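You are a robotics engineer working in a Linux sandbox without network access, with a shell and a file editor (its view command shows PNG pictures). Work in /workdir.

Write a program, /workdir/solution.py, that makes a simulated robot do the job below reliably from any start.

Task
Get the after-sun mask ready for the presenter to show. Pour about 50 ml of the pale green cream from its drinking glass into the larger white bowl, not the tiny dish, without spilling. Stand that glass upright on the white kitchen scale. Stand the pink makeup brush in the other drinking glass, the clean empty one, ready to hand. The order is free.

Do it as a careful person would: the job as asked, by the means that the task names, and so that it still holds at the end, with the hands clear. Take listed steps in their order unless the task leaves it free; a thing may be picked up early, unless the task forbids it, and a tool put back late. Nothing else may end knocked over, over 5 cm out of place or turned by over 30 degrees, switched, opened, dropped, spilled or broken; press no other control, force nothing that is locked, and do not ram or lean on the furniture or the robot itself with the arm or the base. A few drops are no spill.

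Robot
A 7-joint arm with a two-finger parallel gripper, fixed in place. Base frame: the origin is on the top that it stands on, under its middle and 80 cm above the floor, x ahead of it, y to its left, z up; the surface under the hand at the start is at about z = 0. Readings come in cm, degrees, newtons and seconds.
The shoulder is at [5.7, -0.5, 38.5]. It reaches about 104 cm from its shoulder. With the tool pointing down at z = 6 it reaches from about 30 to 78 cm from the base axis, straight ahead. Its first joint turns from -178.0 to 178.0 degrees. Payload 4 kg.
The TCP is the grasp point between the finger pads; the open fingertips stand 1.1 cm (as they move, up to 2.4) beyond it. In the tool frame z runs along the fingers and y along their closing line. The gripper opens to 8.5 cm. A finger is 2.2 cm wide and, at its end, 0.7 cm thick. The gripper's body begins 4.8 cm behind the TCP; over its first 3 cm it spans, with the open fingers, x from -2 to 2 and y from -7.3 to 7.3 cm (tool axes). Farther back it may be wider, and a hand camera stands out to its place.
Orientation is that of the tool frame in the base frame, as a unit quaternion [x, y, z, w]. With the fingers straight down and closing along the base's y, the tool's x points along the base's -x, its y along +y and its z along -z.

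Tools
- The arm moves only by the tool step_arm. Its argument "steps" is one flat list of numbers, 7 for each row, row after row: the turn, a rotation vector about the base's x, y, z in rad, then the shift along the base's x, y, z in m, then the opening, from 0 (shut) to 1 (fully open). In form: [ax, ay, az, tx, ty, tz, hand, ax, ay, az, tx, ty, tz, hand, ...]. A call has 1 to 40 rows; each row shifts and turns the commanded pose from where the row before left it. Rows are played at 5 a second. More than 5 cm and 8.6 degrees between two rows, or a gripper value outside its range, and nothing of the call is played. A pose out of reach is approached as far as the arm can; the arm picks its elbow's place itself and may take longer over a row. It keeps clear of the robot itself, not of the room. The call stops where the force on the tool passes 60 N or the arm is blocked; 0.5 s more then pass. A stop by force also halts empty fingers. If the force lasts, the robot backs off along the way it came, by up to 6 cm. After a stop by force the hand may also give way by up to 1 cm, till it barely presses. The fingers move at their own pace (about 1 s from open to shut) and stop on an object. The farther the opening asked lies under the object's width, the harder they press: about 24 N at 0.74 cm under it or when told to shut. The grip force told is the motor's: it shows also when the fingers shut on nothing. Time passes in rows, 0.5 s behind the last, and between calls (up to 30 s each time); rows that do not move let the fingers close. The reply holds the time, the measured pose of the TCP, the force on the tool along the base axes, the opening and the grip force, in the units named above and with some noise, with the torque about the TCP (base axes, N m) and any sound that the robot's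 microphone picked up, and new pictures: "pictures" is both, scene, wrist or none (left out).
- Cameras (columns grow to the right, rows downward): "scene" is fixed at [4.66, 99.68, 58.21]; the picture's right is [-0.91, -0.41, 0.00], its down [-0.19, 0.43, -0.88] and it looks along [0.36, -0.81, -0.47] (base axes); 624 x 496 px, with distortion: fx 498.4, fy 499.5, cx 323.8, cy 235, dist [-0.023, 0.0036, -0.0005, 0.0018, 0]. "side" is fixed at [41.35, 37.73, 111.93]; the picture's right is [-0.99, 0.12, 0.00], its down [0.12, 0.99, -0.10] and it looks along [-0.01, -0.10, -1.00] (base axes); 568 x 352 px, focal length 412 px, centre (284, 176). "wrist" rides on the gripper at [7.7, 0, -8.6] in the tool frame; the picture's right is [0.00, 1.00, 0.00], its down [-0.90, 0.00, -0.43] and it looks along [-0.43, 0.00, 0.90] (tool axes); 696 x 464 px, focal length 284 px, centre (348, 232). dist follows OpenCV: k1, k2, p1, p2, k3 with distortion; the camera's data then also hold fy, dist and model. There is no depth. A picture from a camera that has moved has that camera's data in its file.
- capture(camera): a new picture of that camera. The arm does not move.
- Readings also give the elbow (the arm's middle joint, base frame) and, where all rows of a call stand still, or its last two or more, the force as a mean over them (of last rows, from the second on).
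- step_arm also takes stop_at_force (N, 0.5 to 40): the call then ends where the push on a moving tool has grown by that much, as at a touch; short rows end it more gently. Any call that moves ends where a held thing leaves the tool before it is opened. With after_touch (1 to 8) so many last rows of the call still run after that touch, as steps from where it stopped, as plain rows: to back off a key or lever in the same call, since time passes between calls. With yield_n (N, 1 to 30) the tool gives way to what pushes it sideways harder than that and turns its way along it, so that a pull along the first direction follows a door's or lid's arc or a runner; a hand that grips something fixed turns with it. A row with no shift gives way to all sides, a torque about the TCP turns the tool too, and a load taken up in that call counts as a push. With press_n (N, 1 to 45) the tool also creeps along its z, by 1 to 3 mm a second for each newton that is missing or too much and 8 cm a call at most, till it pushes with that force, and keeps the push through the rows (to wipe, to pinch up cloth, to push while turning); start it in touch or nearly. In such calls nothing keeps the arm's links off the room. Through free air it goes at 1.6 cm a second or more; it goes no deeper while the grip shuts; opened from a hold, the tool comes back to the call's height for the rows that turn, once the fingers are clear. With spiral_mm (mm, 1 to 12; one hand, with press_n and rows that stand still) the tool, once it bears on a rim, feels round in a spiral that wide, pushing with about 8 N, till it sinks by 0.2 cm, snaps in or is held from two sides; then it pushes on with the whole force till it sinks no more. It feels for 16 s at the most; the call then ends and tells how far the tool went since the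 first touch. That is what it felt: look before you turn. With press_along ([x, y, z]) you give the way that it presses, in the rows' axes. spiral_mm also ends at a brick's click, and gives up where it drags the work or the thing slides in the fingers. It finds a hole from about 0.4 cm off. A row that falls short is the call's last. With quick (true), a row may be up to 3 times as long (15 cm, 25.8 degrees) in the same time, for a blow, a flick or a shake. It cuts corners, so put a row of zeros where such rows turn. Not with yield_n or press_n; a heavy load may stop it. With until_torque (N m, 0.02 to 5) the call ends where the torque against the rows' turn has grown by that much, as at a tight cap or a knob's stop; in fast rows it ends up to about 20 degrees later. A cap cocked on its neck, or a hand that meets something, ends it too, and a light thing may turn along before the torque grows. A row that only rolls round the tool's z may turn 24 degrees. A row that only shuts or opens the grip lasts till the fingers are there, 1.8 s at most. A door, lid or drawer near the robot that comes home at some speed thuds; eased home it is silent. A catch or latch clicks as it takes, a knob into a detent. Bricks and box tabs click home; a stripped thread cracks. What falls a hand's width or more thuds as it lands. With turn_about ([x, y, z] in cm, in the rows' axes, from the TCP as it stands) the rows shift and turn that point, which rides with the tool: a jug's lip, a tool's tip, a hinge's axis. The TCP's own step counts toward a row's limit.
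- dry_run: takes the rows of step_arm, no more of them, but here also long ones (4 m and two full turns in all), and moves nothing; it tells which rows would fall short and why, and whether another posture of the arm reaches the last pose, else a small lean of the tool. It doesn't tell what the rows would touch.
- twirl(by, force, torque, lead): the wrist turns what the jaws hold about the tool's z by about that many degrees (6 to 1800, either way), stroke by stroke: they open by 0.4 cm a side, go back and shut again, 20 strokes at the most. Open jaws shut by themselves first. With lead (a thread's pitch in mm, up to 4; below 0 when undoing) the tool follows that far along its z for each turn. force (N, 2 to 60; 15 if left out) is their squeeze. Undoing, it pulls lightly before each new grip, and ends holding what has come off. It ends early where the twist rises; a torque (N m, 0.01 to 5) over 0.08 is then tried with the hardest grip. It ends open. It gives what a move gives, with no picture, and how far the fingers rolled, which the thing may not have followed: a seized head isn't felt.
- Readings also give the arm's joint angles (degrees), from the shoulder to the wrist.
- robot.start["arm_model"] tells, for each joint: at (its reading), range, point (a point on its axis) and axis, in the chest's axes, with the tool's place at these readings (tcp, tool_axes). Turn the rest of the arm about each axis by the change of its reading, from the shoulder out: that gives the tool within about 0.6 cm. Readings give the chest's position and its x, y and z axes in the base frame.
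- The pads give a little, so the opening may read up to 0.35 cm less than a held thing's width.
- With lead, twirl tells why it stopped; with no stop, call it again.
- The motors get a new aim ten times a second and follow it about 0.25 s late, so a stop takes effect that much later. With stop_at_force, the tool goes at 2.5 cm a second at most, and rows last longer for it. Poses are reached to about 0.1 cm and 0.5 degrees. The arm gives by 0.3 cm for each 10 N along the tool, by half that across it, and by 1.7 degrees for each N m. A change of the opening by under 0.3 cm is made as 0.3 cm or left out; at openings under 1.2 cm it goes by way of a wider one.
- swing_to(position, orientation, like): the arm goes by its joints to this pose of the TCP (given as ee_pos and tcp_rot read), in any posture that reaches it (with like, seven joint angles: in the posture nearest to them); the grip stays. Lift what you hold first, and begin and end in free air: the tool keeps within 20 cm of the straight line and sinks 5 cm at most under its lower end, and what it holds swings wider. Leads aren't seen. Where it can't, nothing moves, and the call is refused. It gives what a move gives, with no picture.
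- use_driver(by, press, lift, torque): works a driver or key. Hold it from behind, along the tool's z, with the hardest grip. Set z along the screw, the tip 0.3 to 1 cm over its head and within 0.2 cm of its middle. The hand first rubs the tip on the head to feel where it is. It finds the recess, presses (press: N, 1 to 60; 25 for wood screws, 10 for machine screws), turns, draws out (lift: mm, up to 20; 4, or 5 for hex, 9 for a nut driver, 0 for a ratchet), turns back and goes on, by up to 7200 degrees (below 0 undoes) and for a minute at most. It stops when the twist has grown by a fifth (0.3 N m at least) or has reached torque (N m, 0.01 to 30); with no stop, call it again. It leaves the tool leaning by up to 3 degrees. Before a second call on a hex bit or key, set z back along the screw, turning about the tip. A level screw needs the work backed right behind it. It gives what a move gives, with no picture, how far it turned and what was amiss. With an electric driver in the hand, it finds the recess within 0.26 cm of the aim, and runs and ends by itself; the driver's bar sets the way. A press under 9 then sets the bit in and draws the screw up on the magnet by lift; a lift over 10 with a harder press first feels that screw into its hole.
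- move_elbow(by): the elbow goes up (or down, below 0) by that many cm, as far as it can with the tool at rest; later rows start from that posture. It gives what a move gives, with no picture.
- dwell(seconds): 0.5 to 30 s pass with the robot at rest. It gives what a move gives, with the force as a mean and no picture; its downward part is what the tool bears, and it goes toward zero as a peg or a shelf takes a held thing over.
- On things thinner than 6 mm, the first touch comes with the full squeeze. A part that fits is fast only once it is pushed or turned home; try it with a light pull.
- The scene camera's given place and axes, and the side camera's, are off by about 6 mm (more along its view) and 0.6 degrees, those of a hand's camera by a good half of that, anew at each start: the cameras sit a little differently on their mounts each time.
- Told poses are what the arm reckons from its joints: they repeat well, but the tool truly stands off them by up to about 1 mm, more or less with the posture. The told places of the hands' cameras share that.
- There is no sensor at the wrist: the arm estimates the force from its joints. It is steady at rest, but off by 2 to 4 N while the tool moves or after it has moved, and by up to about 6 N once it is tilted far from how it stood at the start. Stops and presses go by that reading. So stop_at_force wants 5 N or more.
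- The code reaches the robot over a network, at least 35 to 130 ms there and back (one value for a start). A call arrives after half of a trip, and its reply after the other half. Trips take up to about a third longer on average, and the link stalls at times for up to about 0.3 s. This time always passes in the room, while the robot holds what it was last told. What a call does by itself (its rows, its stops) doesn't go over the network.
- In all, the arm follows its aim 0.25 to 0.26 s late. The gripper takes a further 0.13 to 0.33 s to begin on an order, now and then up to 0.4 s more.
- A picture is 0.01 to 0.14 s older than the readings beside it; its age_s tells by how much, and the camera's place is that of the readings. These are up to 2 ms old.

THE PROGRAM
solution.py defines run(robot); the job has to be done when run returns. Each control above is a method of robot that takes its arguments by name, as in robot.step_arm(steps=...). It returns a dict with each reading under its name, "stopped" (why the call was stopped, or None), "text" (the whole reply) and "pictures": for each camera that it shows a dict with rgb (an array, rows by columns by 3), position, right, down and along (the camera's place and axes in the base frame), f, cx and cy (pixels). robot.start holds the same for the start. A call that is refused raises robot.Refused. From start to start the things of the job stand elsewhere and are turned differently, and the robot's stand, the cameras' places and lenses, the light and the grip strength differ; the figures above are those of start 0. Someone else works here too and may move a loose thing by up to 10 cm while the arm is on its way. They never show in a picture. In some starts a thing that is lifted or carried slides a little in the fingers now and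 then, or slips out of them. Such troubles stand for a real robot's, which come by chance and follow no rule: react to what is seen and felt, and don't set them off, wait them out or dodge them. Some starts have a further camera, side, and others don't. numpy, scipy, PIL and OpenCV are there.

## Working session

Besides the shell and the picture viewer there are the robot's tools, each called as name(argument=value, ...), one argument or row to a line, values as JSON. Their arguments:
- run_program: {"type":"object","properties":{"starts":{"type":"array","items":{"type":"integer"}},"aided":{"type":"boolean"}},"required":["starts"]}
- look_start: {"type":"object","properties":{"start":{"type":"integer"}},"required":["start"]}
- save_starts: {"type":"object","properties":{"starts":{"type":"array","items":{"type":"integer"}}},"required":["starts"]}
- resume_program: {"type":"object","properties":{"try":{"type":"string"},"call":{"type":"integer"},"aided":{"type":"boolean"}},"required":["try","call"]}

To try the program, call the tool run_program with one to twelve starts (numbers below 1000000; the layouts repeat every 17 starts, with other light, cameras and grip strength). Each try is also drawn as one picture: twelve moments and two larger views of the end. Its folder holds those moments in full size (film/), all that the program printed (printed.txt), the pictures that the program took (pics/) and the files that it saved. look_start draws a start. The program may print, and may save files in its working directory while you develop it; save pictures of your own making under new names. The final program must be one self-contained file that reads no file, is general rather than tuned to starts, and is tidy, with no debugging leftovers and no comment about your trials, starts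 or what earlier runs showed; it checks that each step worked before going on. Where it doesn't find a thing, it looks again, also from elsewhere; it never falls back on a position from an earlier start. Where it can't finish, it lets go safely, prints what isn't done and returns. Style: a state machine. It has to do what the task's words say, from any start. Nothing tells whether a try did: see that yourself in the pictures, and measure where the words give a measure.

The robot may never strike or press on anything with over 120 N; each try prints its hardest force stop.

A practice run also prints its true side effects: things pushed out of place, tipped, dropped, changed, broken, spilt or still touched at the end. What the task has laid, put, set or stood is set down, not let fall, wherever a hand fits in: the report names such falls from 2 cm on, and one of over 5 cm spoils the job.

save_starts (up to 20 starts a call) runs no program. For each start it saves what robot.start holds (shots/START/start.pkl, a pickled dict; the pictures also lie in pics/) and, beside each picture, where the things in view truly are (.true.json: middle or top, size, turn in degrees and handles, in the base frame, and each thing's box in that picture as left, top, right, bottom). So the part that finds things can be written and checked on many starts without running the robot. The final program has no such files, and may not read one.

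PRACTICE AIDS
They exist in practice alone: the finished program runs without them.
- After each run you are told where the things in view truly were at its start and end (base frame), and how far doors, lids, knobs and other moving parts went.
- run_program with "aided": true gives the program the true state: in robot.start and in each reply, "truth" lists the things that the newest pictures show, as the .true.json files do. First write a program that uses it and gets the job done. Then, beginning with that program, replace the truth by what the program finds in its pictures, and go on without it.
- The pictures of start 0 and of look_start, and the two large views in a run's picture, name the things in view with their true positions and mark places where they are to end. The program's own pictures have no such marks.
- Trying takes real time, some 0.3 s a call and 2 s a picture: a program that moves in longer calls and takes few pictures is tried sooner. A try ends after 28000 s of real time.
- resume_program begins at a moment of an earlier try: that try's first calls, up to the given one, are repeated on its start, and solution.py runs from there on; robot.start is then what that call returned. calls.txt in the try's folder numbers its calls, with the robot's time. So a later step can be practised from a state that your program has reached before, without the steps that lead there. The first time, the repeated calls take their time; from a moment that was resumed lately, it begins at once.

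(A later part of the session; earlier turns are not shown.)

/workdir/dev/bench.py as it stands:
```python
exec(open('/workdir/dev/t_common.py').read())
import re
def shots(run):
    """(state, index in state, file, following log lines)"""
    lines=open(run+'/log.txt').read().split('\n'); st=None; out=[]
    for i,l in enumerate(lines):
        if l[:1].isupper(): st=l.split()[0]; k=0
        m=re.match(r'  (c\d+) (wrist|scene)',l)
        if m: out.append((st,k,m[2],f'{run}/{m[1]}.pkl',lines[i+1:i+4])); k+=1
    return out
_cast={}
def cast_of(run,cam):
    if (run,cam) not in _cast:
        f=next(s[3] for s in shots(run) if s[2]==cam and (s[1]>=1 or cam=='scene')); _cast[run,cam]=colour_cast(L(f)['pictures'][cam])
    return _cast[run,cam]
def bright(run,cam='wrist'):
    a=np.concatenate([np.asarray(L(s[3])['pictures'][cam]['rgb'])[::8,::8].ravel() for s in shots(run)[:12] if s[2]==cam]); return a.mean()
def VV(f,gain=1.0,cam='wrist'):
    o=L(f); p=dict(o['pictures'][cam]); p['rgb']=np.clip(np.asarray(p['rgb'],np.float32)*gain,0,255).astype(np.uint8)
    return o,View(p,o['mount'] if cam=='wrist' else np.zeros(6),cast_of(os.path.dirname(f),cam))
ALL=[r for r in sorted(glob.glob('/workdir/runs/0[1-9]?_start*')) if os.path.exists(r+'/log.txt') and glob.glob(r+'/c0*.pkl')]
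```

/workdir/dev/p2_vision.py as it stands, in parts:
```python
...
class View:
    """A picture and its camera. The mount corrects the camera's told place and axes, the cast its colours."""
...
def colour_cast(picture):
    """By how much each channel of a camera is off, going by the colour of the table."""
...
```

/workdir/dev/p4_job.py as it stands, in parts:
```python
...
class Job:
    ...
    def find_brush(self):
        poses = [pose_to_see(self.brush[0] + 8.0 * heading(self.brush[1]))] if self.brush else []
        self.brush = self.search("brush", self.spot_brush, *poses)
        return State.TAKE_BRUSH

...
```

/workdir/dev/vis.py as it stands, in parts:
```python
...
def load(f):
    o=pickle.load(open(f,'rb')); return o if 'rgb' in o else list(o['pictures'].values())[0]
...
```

run_program(
  starts=[2012,2013,2014,2015,2016,2031,2032,2033],
)

```text
start 2012: the program ran to its end; ended at 333 s after 134 calls; force stops 0; side effects: none; picture: runs/019_start2012/film.png
truly, at the start (base frame, cm): glass of mask cream middle [30.2, 10.4, 4.6], turned -34.0 degrees; mixing bowl middle [27.8, 27.5, 3.4], turned -42.0 degrees; kitchen scale pan top [53.2, 48.6, 1.8], turned -135.0 degrees; makeup brush middle [38.0, 35.6, 1.6], turned 140.0 degrees; tumbler middle [65.7, 31.6, 4.6], turned 12.0 degrees; pink rugby ball middle [68.0, 13.1, 5.2], turned -132.0 degrees; red badminton racket middle [57.6, -7.0, 1.0], turned -131.0 degrees; blue badminton racket middle [42.1, -16.0, 1.5], turned 65.0 degrees
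truly, at the end (base frame, cm): glass of mask cream middle [53.3, 48.8, 6.4], turned -43.0 degrees; mixing bowl middle [27.8, 27.5, 3.4], turned -42.0 degrees; kitchen scale pan top [53.2, 48.6, 1.8], turned -135.0 degrees; makeup brush middle [67.1, 30.7, 8.7], turned -32.0 degrees; tumbler middle [65.7, 31.6, 4.6], turned 12.0 degrees; after sun lotion pump bottle pump middle [70.7, 52.3, 19.8], slid to -0.0 (shut 0.0, open 1.3); kitchen scale tare button middle [42.0, 52.1, 1.9], slid to -0.0 (shut 0.0, open 0.2); kitchen scale middle [52.0, 49.9, 0.9], turned -135.0 degrees; after sun lotion pump bottle middle [70.0, 51.6, 8.9], turned -135.0 degrees; pink rugby ball middle [68.0, 13.1, 5.2], turned -132.0 degrees
truly, parts that move: after sun lotion pump bottle pump slides from 0 (shut) to 13 (open) mm: -0 at the start, -0 to -0 on the way, -0 at the end; kitchen scale tare button slides from 0 (shut) to 2 (open) mm: -0 at the start, -0 to -0 on the way, -0 at the end; body mask box lid turns from 0 (shut) to 170 (open) degrees: -0 at the start, -0 to -0 on the way, -0 at the end; touchpad slides from 0 (shut) to 1 (open) mm: -0 at the start, -0 to -0 on the way, -0 at the end; ctrl key slides from 0 (shut) to 1 (open) mm: -0 at the start, -0 to -0 on the way, -0 at the end; fn key slides from 0 (shut) to 1 (open) mm: -0 at the start, -0 to -0 on the way, -0 at the end; alt key slides from 0 (shut) to 1 (open) mm: -0 at the start, -0 to -0 on the way, -0 at the end; shift key slides from 0 (shut) to 1 (open) mm: -0 at the start, -0 to -0 on the way, -0 at the end
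The scale read [345, 319, 295] g, so 50 ml are poured.

start 2013: the program ran to its end; ended at 286 s after 116 calls; force stops 0; side effects: none; picture: runs/019_start2013/film.png
truly, at the start (base frame, cm): glass of mask cream middle [26.4, 11.7, 4.6], turned -108.0 degrees; mixing bowl middle [39.0, 25.6, 3.4], turned -71.0 degrees; kitchen scale pan top [56.8, 52.1, 1.8], turned -135.0 degrees; makeup brush middle [50.5, 38.5, 1.6], turned 150.0 degrees; tumbler middle [65.5, 31.5, 4.6], turned 178.0 degrees; kitchen scale tare button middle [45.5, 55.6, 1.9], slid to -0.0 (shut 0.0, open 0.2); kitchen scale middle [55.5, 53.4, 0.9], turned -135.0 degrees; after sun lotion pump bottle pump middle [74.2, 55.9, 19.8], slid to -0.0 (shut 0.0, open 1.3)
truly, at the end (base frame, cm): glass of mask cream middle [57.0, 52.7, 6.4], turned -136.0 degrees; mixing bowl middle [39.0, 25.6, 3.4], turned -71.0 degrees; kitchen scale pan top [56.8, 52.1, 1.8], turned -135.0 degrees; makeup brush middle [66.6, 32.8, 8.6], turned 49.0 degrees; tumbler middle [65.5, 31.5, 4.6], turned 179.0 degrees; kitchen scale tare button middle [45.5, 55.6, 1.9], slid to -0.0 (shut 0.0, open 0.2); kitchen scale middle [55.5, 53.4, 0.9], turned -135.0 degrees; after sun lotion pump bottle pump middle [74.2, 55.9, 19.8], slid to -0.0 (shut 0.0, open 1.3); after sun lotion pump bottle middle [73.5, 55.2, 8.9], turned -135.0 degrees; pink rugby ball middle [71.5, 16.7, 5.2], turned -132.0 degrees
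truly, parts that move: kitchen scale tare button slides from 0 (shut) to 2 (open) mm: -0 at the start, -0 to -0 on the way, -0 at the end; after sun lotion pump bottle pump slides from 0 (shut) to 13 (open) mm: -0 at the start, -0 to -0 on the way, -0 at the end; ctrl key slides from 0 (shut) to 1 (open) mm: -0 at the start, -0 to -0 on the way, -0 at the end; touchpad slides from 0 (shut) to 1 (open) mm: -0 at the start, -0 to -0 on the way, -0 at the end; fn key slides from 0 (shut) to 1 (open) mm: -0 at the start, -0 to -0 on the way, -0 at the end; alt key slides from 0 (shut) to 1 (open) mm: -0 at the start, -0 to -0 on the way, -0 at the end; shift key slides from 0 (shut) to 1 (open) mm: -0 at the start, -0 to -0 on the way, -0 at the end; space key slides from 0 (shut) to 1 (open) mm: -0 at the start, -0 to -0 on the way, -0 at the end
TAKE_BRUSH: the brush isn't where it was
The scale read [348, 297] g, so 51 ml are poured.

start 2014: the program ran to its end; ended at 270 s after 111 calls; force stops 0; side effects: none; picture: runs/019_start2014/film.png
truly, at the start (base frame, cm): glass of mask cream middle [48.8, 26.2, 4.6], turned -135.0 degrees; mixing bowl middle [31.0, 30.3, 3.4], turned -69.0 degrees; kitchen scale pan top [60.3, 55.7, 1.8], turned -135.0 degrees; makeup brush middle [48.9, 41.7, 1.6], turned -69.0 degrees; tumbler middle [61.9, 28.0, 4.6], turned -70.0 degrees
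truly, at the end (base frame, cm): glass of mask cream middle [60.2, 56.3, 6.4], turned -155.0 degrees; mixing bowl middle [31.0, 30.3, 3.4], turned -69.0 degrees; kitchen scale pan top [60.3, 55.7, 1.8], turned -135.0 degrees; makeup brush middle [63.2, 29.2, 8.7], turned 45.0 degrees; tumbler middle [61.9, 28.0, 4.6], turned -70.0 degrees; kitchen scale tare button middle [49.1, 59.1, 1.9], slid to -0.0 (shut 0.0, open 0.2); kitchen scale middle [59.0, 56.9, 0.9], turned -135.0 degrees; after sun lotion pump bottle pump middle [77.8, 59.4, 19.8], slid to -0.0 (shut 0.0, open 1.3); after sun lotion pump bottle middle [77.1, 58.7, 8.9], turned -135.0 degrees; pink rugby ball middle [75.1, 20.2, 5.2], turned -132.0 degrees
truly, parts that move: kitchen scale tare button slides from 0 (shut) to 2 (open) mm: -0 at the start, -0 to -0 on the way, -0 at the end; after sun lotion pump bottle pump slides from 0 (shut) to 13 (open) mm: -0 at the start, -0 to -0 on the way, -0 at the end; touchpad slides from 0 (shut) to 1 (open) mm: -0 at the start, -0 to -0 on the way, -0 at the end; ctrl key slides from 0 (shut) to 1 (open) mm: -0 at the start, -0 to -0 on the way, -0 at the end; fn key slides from 0 (shut) to 1 (open) mm: -0 at the start, -0 to -0 on the way, -0 at the end; space key slides from 0 (shut) to 1 (open) mm: -0 at the start, -0 to -0 on the way, -0 at the end; alt key slides from 0 (shut) to 1 (open) mm: -0 at the start, -0 to -0 on the way, -0 at the end; menu key slides from 0 (shut) to 1 (open) mm: -0 at the start, -0 to -0 on the way, -0 at the end
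STAND_BRUSH: the clean glass doesn't show under the brush
The scale read [344, 294] g, so 50 ml are poured.

start 2015: the program ran to its end; ended at 264 s after 113 calls; force stops 0; side effects: none; picture: runs/019_start2015/film.png
truly, at the start (base frame, cm): glass of mask cream middle [50.8, 31.2, 4.6], turned -55.0 degrees; mixing bowl middle [31.6, 17.8, 3.4], turned 123.0 degrees; kitchen scale pan top [60.3, 55.7, 1.8], turned -135.0 degrees; makeup brush middle [39.7, 43.4, 1.6], turned -7.0 degrees; tumbler middle [68.2, 32.4, 4.6], turned -122.0 degrees; blue badminton racket middle [49.2, -9.0, 1.5], turned 65.0 degrees; red badminton racket middle [64.6, 0.0, 1.0], turned -131.0 degrees; body mask box lid middle [44.4, -33.9, 20.5], turned to -0.0 degrees (shut 0.0, open 170.0); pink rugby ball middle [75.1, 20.2, 5.2], turned -132.0 degrees
truly, at the end (base frame, cm): glass of mask cream middle [60.2, 56.1, 6.4], turned -93.0 degrees; mixing bowl middle [31.6, 17.8, 3.4], turned 123.0 degrees; kitchen scale pan top [60.3, 55.7, 1.8], turned -135.0 degrees; makeup brush middle [69.6, 33.9, 9.1], turned 48.0 degrees; tumbler middle [68.2, 32.4, 4.6], turned -122.0 degrees; kitchen scale tare button middle [49.1, 59.1, 1.9], slid to -0.0 (shut 0.0, open 0.2); kitchen scale middle [59.0, 56.9, 0.9], turned -135.0 degrees; after sun lotion pump bottle pump middle [77.8, 59.4, 19.8], slid to -0.0 (shut 0.0, open 1.3); after sun lotion pump bottle middle [77.1, 58.7, 8.9], turned -135.0 degrees; pink rugby ball middle [75.1, 20.2, 5.2], turned -132.0 degrees
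truly, parts that move: body mask box lid turns from 0 (shut) to 170 (open) degrees: -0 at the start, -0 to -0 on the way, -0 at the end; kitchen scale tare button slides from 0 (shut) to 2 (open) mm: -0 at the start, -0 to -0 on the way, -0 at the end; after sun lotion pump bottle pump slides from 0 (shut) to 13 (open) mm: -0 at the start, -0 to -0 on the way, -0 at the end; touchpad slides from 0 (shut) to 1 (open) mm: -0 at the start, -0 to -0 on the way, -0 at the end; menu key slides from 0 (shut) to 1 (open) mm: -0 at the start, -0 to -0 on the way, -0 at the end; space key slides from 0 (shut) to 1 (open) mm: -0 at the start, -0 to -0 on the way, -0 at the end; ctrl key slides from 0 (shut) to 1 (open) mm: -0 at the start, -0 to -0 on the way, -0 at the end; fn key slides from 0 (shut) to 1 (open) mm: -0 at the start, -0 to -0 on the way, -0 at the end
STAND_BRUSH: the clean glass doesn't show under the brush
The scale read [360, 307] g, so 53 ml are poured.

start 2016: the program ran to its end; ended at 300 s after 122 calls; force stops 0; side effects: none; picture: runs/019_start2016/film.png
truly, at the start (base frame, cm): glass of mask cream middle [37.3, 12.5, 4.6], turned -133.0 degrees; mixing bowl middle [30.8, 28.8, 3.4], turned -74.0 degrees; kitchen scale pan top [56.8, 52.1, 1.8], turned -135.0 degrees; makeup brush middle [49.4, 42.9, 1.6], turned 133.0 degrees; tumbler middle [60.2, 27.5, 4.6], turned -121.0 degrees; kitchen scale tare button middle [45.5, 55.6, 1.9], slid to -0.0 (shut 0.0, open 0.2); kitchen scale middle [55.5, 53.4, 0.9], turned -135.0 degrees; after sun lotion pump bottle pump middle [74.2, 55.9, 19.8], slid to -0.0 (shut 0.0, open 1.3)
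truly, at the end (base frame, cm): glass of mask cream middle [57.0, 52.1, 6.4], turned -166.0 degrees; mixing bowl middle [30.8, 28.8, 3.4], turned -74.0 degrees; kitchen scale pan top [56.8, 52.1, 1.8], turned -135.0 degrees; makeup brush middle [61.5, 28.6, 8.7], turned 49.0 degrees; tumbler middle [60.2, 27.5, 4.6], turned -121.0 degrees; kitchen scale tare button middle [45.5, 55.6, 1.9], slid to -0.0 (shut 0.0, open 0.2); kitchen scale middle [55.5, 53.4, 0.9], turned -135.0 degrees; after sun lotion pump bottle pump middle [74.2, 55.9, 19.8], slid to -0.0 (shut 0.0, open 1.3); after sun lotion pump bottle middle [73.5, 55.2, 8.9], turned -135.0 degrees; pink rugby ball middle [71.5, 16.7, 5.2], turned -132.0 degrees
truly, parts that move: kitchen scale tare button slides from 0 (shut) to 2 (open) mm: -0 at the start, -0 to -0 on the way, -0 at the end; after sun lotion pump bottle pump slides from 0 (shut) to 13 (open) mm: -0 at the start, -0 to -0 on the way, -0 at the end; body mask box lid turns from 0 (shut) to 170 (open) degrees: -0 at the start, -0 to -0 on the way, -0 at the end; touchpad slides from 0 (shut) to 1 (open) mm: -0 at the start, -0 to -0 on the way, -0 at the end; alt key slides from 0 (shut) to 1 (open) mm: -0 at the start, -0 to -0 on the way, -0 at the end; fn key slides from 0 (shut) to 1 (open) mm: -0 at the start, -0 to -0 on the way, -0 at the end; ctrl key slides from 0 (shut) to 1 (open) mm: -0 at the start, -0 to -0 on the way, -0 at the end; space key slides from 0 (shut) to 1 (open) mm: -0 at the start, -0 to -0 on the way, -0 at the end
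TAKE_GLASS: stopped in row 10: the held thing left the tool; the commanded pose is now the measured one
The scale read [345, 294] g, so 51 ml are poured.

start 2031: the program ran to its end; ended at 559 s after 206 calls; force stops 0; side effects: none; picture: runs/019_start2031/film.png
truly, at the start (base frame, cm): glass of mask cream middle [48.8, 26.2, 4.6], turned -135.0 degrees; mixing bowl middle [31.0, 30.3, 3.4], turned -69.0 degrees; kitchen scale pan top [60.3, 55.7, 1.8], turned -135.0 degrees; makeup brush middle [48.9, 41.7, 1.6], turned -69.0 degrees; tumbler middle [61.9, 28.0, 4.6], turned -70.0 degrees
truly, at the end (base frame, cm): glass of mask cream middle [60.4, 56.1, 6.4], turned -161.0 degrees; mixing bowl middle [31.0, 30.3, 3.4], turned -69.0 degrees; kitchen scale pan top [60.3, 55.7, 1.8], turned -135.0 degrees; makeup brush middle [43.7, 36.2, 0.7], turned -158.0 degrees; tumbler middle [61.9, 28.0, 4.6], turned -70.0 degrees
truly, parts that move: kitchen scale tare button slides from 0 (shut) to 2 (open) mm: -0 at the start, -0 to -0 on the way, -0 at the end; after sun lotion pump bottle pump slides from 0 (shut) to 13 (open) mm: -0 at the start, -0 to -0 on the way, -0 at the end; touchpad slides from 0 (shut) to 1 (open) mm: -0 at the start, -0 to -0 on the way, -0 at the end; ctrl key slides from 0 (shut) to 1 (open) mm: -0 at the start, -0 to -0 on the way, -0 at the end; fn key slides from 0 (shut) to 1 (open) mm: -0 at the start, -0 to -0 on the way, -0 at the end
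TAKE_BRUSH: the brush isn't where it was
TAKE_BRUSH: the brush isn't where it was
TAKE_BRUSH: the brush isn't where it was
TAKE_BRUSH: the brush isn't where it was
TAKE_BRUSH: the brush isn't where it was
TAKE_BRUSH: the brush isn't where it was
TAKE_BRUSH: the brush isn't where it was
TAKE_BRUSH: the brush isn't where it was
TAKE_BRUSH: the brush isn't where it was
TAKE_BRUSH: the brush isn't where it was
TAKE_BRUSH: the brush isn't where it was
TAKE_BRUSH: the brush isn't where it was
TAKE_BRUSH: the brush isn't where it was
TAKE_BRUSH: the brush isn't where it was
The scale read [356, 308] g, so 48 ml are poured.
Not done: standing the brush in the clean glass.

start 2032: the program ran to its end; ended at 260 s after 112 calls; force stops 0; side effects: none; picture: runs/019_start2032/film.png
truly, at the start (base frame, cm): glass of mask cream middle [50.8, 31.2, 4.6], turned -55.0 degrees; mixing bowl middle [31.6, 17.8, 3.4], turned 123.0 degrees; kitchen scale pan top [60.3, 55.7, 1.8], turned -135.0 degrees; makeup brush middle [39.7, 43.4, 1.6], turned -7.0 degrees; tumbler middle [68.2, 32.4, 4.6], turned -122.0 degrees; body mask box lid middle [44.4, -33.9, 20.5], turned to -0.0 degrees (shut 0.0, open 170.0); blue badminton racket middle [49.2, -9.0, 1.5], turned 65.0 degrees; body mask box middle [44.5, -33.9, 10.2], turned -136.0 degrees; face mask sachet middle [36.9, -15.4, 0.2]; face mask sachet middle [39.3, -22.1, 1.4]; yellow flying disc middle [68.8, -26.8, 8.1], turned -121.0 degrees; red badminton racket middle [64.6, 0.0, 1.0], turned -131.0 degrees; face mask sachet middle [28.1, -23.1, 0.4]
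truly, at the end (base frame, cm): glass of mask cream middle [60.2, 55.4, 6.4], turned -86.0 degrees; mixing bowl middle [31.6, 17.8, 3.4], turned 123.0 degrees; kitchen scale pan top [60.3, 55.7, 1.8], turned -135.0 degrees; makeup brush middle [69.7, 34.3, 8.1], turned 43.0 degrees; tumbler middle [68.2, 32.4, 4.6], turned -122.0 degrees; kitchen scale tare button middle [49.1, 59.1, 1.9], slid to -0.0 (shut 0.0, open 0.2); kitchen scale middle [59.0, 56.9, 0.9], turned -135.0 degrees; after sun lotion pump bottle pump middle [77.8, 59.4, 19.8], slid to -0.0 (shut 0.0, open 1.3); after sun lotion pump bottle middle [77.1, 58.7, 8.9], turned -135.0 degrees; pink rugby ball middle [75.1, 20.2, 5.2], turned -132.0 degrees
truly, parts that move: body mask box lid turns from 0 (shut) to 170 (open) degrees: -0 at the start, -0 to -0 on the way, -0 at the end; kitchen scale tare button slides from 0 (shut) to 2 (open) mm: -0 at the start, -0 to -0 on the way, -0 at the end; after sun lotion pump bottle pump slides from 0 (shut) to 13 (open) mm: -0 at the start, -0 to -0 on the way, -0 at the end; touchpad slides from 0 (shut) to 1 (open) mm: -0 at the start, -0 to -0 on the way, -0 at the end; menu key slides from 0 (shut) to 1 (open) mm: -0 at the start, -0 to -0 on the way, -0 at the end; space key slides from 0 (shut) to 1 (open) mm: -0 at the start, -0 to -0 on the way, -0 at the end; ctrl key slides from 0 (shut) to 1 (open) mm: -0 at the start, -0 to -0 on the way, -0 at the end; alt key slides from 0 (shut) to 1 (open) mm: -0 at the start, -0 to -0 on the way, -0 at the end
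TAKE_BRUSH: the brush isn't where it was
The scale read [360, 313] g, so 47 ml are poured.

start 2033: the program ran to its end; ended at 249 s after 104 calls; force stops 0; side effects: none; picture: runs/019_start2033/film.png
truly, at the start (base frame, cm): glass of mask cream middle [37.3, 12.5, 4.6], turned -133.0 degrees; mixing bowl middle [30.8, 28.9, 3.4], turned -74.0 degrees; kitchen scale pan top [56.8, 52.1, 1.8], turned -135.0 degrees; makeup brush middle [49.3, 42.9, 1.6], turned 133.0 degrees; tumbler middle [60.2, 27.5, 4.6], turned -120.0 degrees; blue badminton racket middle [45.6, -12.5, 1.5], turned 65.0 degrees; red badminton racket middle [61.1, -3.5, 1.0], turned -131.0 degrees; body mask box lid middle [40.9, -37.4, 20.5], turned to -0.0 degrees (shut 0.0, open 170.0)
truly, at the end (base frame, cm): glass of mask cream middle [56.9, 52.1, 6.4], turned -142.0 degrees; mixing bowl middle [30.8, 28.9, 3.4], turned -74.0 degrees; kitchen scale pan top [56.8, 52.1, 1.8], turned -135.0 degrees; makeup brush middle [61.5, 28.7, 8.7], turned 49.0 degrees; tumbler middle [60.2, 27.5, 4.6], turned -120.0 degrees; kitchen scale tare button middle [45.5, 55.6, 1.9], slid to -0.0 (shut 0.0, open 0.2); kitchen scale middle [55.5, 53.4, 0.9], turned -135.0 degrees; after sun lotion pump bottle pump middle [74.2, 55.9, 19.8], slid to -0.0 (shut 0.0, open 1.3); after sun lotion pump bottle middle [73.5, 55.2, 8.9], turned -135.0 degrees; pink rugby ball middle [71.5, 16.7, 5.2], turned -132.0 degrees
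truly, parts that move: body mask box lid turns from 0 (shut) to 170 (open) degrees: -0 at the start, -0 to -0 on the way, -0 at the end; kitchen scale tare button slides from 0 (shut) to 2 (open) mm: -0 at the start, -0 to -0 on the way, -0 at the end; after sun lotion pump bottle pump slides from 0 (shut) to 13 (open) mm: -0 at the start, -0 to -0 on the way, -0 at the end; ctrl key slides from 0 (shut) to 1 (open) mm: -0 at the start, -0 to -0 on the way, -0 at the end; touchpad slides from 0 (shut) to 1 (open) mm: -0 at the start, -0 to -0 on the way, -0 at the end; fn key slides from 0 (shut) to 1 (open) mm: -0 at the start, -0 to -0 on the way, -0 at the end; alt key slides from 0 (shut) to 1 (open) mm: -0 at the start, -0 to -0 on the way, -0 at the end; space key slides from 0 (shut) to 1 (open) mm: -0 at the start, -0 to -0 on the way, -0 at the end
The scale read [354, 302] g, so 52 ml are poured.
```

```bash
cd /workdir
ls runs/019_start2031/pics | grep png | tr '\n' ' ' | cut -c1-900; echo; sed -n 68,100p runs/019_start2031/calls.txt | tr '\n' ';'; cat runs/019_start2031/pics/000_wrist.json | cut -c1-400
```

```text
000_scene.png 000_side.png 000_wrist.png 003_wrist.png 006_wrist.png 009_wrist.png 010_scene.png 015_wrist.png 018_wrist.png 020_wrist.png 022_wrist.png 026_wrist.png 029_wrist.png 031_scene.png 032_wrist.png 041_wrist.png 047_wrist.png 050_wrist.png 052_wrist.png 054_wrist.png 058_wrist.png 062_wrist.png 064_wrist.png 069_wrist.png 071_wrist.png 075_wrist.png 080_wrist.png 083_scene.png 084_wrist.png 092_wrist.png 096_wrist.png 101_wrist.png 103_wrist.png 105_wrist.png 112_wrist.png 117_wrist.png 123_wrist.png 128_wrist.png 134_wrist.png 139_wrist.png 144_wrist.png 149_wrist.png 155_wrist.png 159_wrist.png 165_wrist.png 169_wrist.png 175_wrist.png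 179_wrist.png 185_wrist.png 189_wrist.png 195_wrist.png 199_wrist.png 205_wrist.png 209_wrist.png 215_wrist.png 219_wrist.png 225_wrist.png 229_wrist.png 234_wrist.png 239_wrist.png 

68 175.7 s step_arm;69 177.8 s step_arm;70 179.6 s step_arm;71 185.7 s swing_to;72 187.3 s step_arm;73 187.4 s capture;74 189.7 s step_arm;75 192.9 s swing_to;76 193.0 s capture;77 195.8 s step_arm;78 201.7 s swing_to;79 202.6 s step_arm;80 202.7 s capture;81 209.2 s step_arm;82 209.3 s capture;83 212.0 s step_arm;84 212.1 s capture;85 213.9 s dwell;86 214.8 s step_arm;87 217.0 s step_arm;88 218.5 s step_arm;89 224.4 s swing_to;90 224.4 s capture;91 226.5 s step_arm;92 235.3 s swing_to;93 236.2 s step_arm;94 236.2 s capture;95 238.0 s dwell;96 239.0 s step_arm;97 241.1 s step_arm;98 249.9 s swing_to;99 249.9 s capture;100 252.3 s step_arm;{"position": [36.08, 32.21, 48.9], "right": [-0.0002, 1.0, 0.0009], "down": [0.9025, -0.0002, 0.4307], "along": [0.4307, 0.001, -0.9025], "f": 283.5, "cx": 348.0, "cy": 232.0, "age_s": 0.041}
```

```bash
cd /workdir; cat > /tmp/t29.py <<'E'
exec(open('/workdir/dev/t_common.py').read())
import json
from PIL import Image
def P(r,n,cam='wrist'):
    p=json.load(open(f'{r}/pics/{n:03d}_{cam}.json')); p['rgb']=np.asarray(Image.open(f'{r}/pics/{n:03d}_{cam}.png').convert('RGB')); p['position']=np.array(p['position']); return p
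if __name__=='__main__':
    r='/workdir/runs/019_start2031'; cast=colour_cast(P(r,0)); ims=[]
    for n in (96,101,103,105,112,117,123,128):
        v=View(P(r,n),cast=cast); s,b=find_brush(v,v.position,40); s2,b2=find_brush(v,np.array([42,35.5,0]),6)
        print(n,v.position,f'{s:.2f}',b,f'{s2:.2f}',b2)
    ims=[P(r,n)['rgb'][60:420,148:548] for n in (105,112,117)]
    Image.fromarray(np.hstack(ims)).save('/tmp/a.png')
E
python3 /tmp/t29.py
```

```text
96 [44.9  38.49 40.42] 0.81 (array([45.6 , 49.96,  1.55]), 291.0) 0.63 (array([45.92, 50.09,  1.55]), 287.0)
101 [53.21 30.82 32.02] 0.85 (array([46.4 , 49.85,  1.55]), 290.0) 0.05 (array([30.09, 21.42,  1.55]), 51.0)
103 [52.74 30.84 18.02] 0.89 (array([46.47, 49.91,  1.55]), 288.0) 0.00 (array([34.7 , 41.75,  1.55]), 280.0)
105 [52.42 30.84 13.6 ] 0.95 (array([51.92, 39.49,  1.55]), 202.0) 0.95 (array([51.94, 39.52,  1.55]), 202.0)
112 [44.8  38.48 40.43] 0.78 (array([50.98, 40.43,  1.55]), 205.0) 0.78 (array([50.98, 40.41,  1.55]), 205.0)
117 [34.49 32.25 33.41] 0.27 (array([52.21, 40.  ,  1.55]), 204.0) 0.27 (array([52.11, 40.21,  1.55]), 206.0)
123 [43.6  36.32 40.1 ] 0.74 (array([51.07, 40.46,  1.55]), 205.0) 0.74 (array([51.07, 40.48,  1.55]), 205.0)
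128 [34.66 32.27 33.32] 0.27 (array([52.1 , 40.21,  1.55]), 206.0) 0.27 (array([52.04, 40.17,  1.55]), 206.0)
```

View /tmp/a.png

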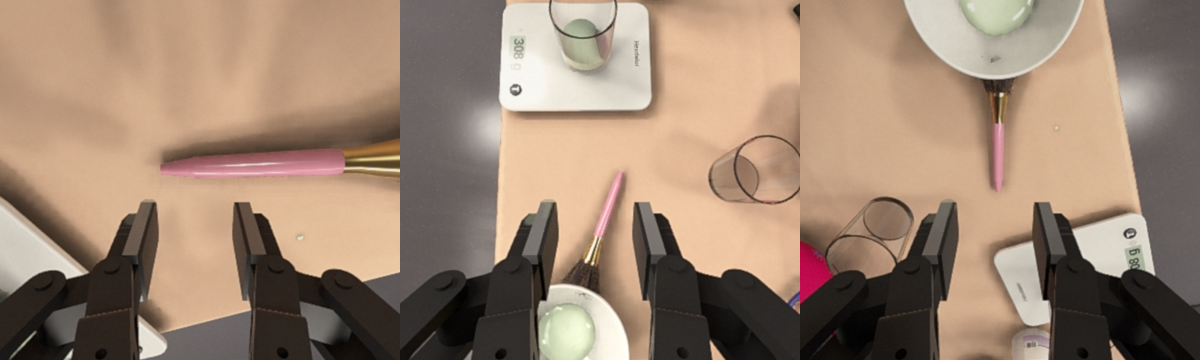

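```bash
cd /workdir
python3 - <<'E'
from PIL import Image
r='/workdir/runs/019_start2031/pics'
W=Image.new('RGB',(1392,464))
for i,n in enumerate((75,80)): W.paste(Image.open(f'{r}/{n:03d}_wrist.png'),(696*i,0))
W.save('/tmp/a.png')
E
cat /tmp/t1.py
```

```text
exec(open('/workdir/dev/bench.py').read())
for r in ALL[int(sys.argv[1])::2]:
    b=bright(r); S=shots(r); line=[]
    for target in (100,b,172):
        errs=[];sc=[]
        for st,k,cam,f,nx in S:
            if st=='FIND_BRUSH' or (st=='TAKE_BRUSH' and k<3):
                o,v=VV(f,target/b)
                if not any(t['name']=='makeup brush' for t in o.get('truth',[])): continue
                c=C(o,'makeup brush'); s,br=find_brush(v,c,12); sc.append(s)
                e=br[0]+heading(br[1])*BRUSH_LENGTH/2-c
                errs.append([e@heading(br[1]),e@heading(br[1]+90),(br[1]-o['K']['makeup brush']['yaw']+90)%180-90])
        line.append(f"{np.abs(errs).max(axis=0) if errs else None} {min(sc):.2f}")
    print(r[-11:],int(b),*line,sep=' | ',flush=True)
```

View /tmp/a.png

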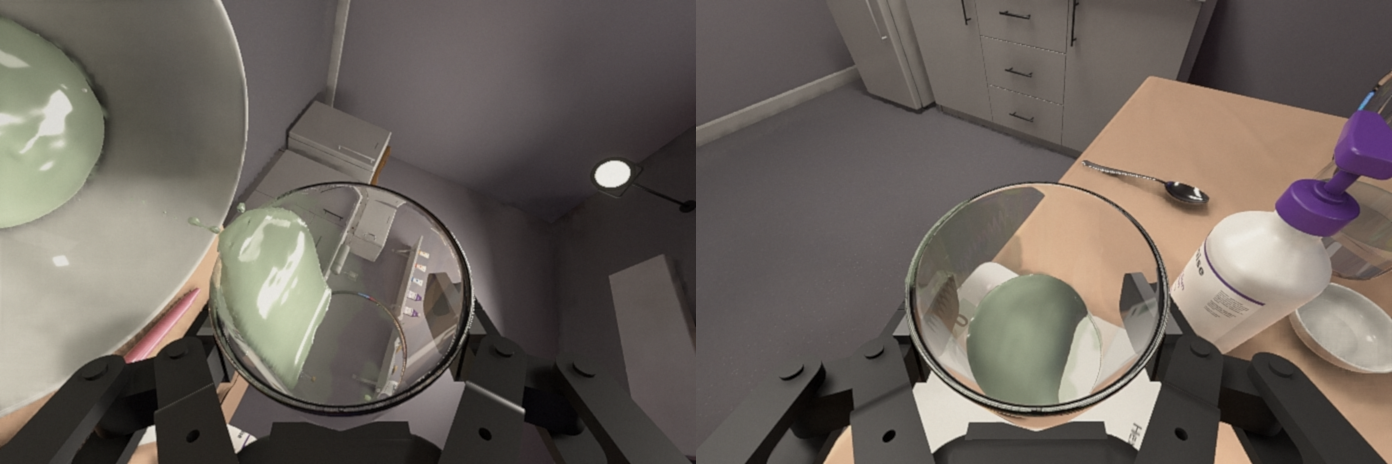

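```bash
cd /workdir && md5sum solution.py dev/final_v1.py && ls && cat dev/build.sh && wc -l dev/p*.py
```

```text
df1ac0511aaf87076d8676d8dcd8379f  solution.py
df1ac0511aaf87076d8676d8dcd8379f  dev/final_v1.py
dev
lay.py
pics
runs
shots
solution.py
start0
#!/bin/bash
cd /workdir; cat dev/p1_core.py dev/p2_vision.py dev/p3_plan.py dev/p4_job.py > solution.py
[ "$1" = dev ] && cat dev/tail.py >> solution.py
python3 -c "exec(open('solution.py').read())" && wc -l solution.py
  188 dev/p1_core.py
  465 dev/p2_vision.py
  226 dev/p3_plan.py
  463 dev/p4_job.py
   16 dev/pours.py
 1358 total
```

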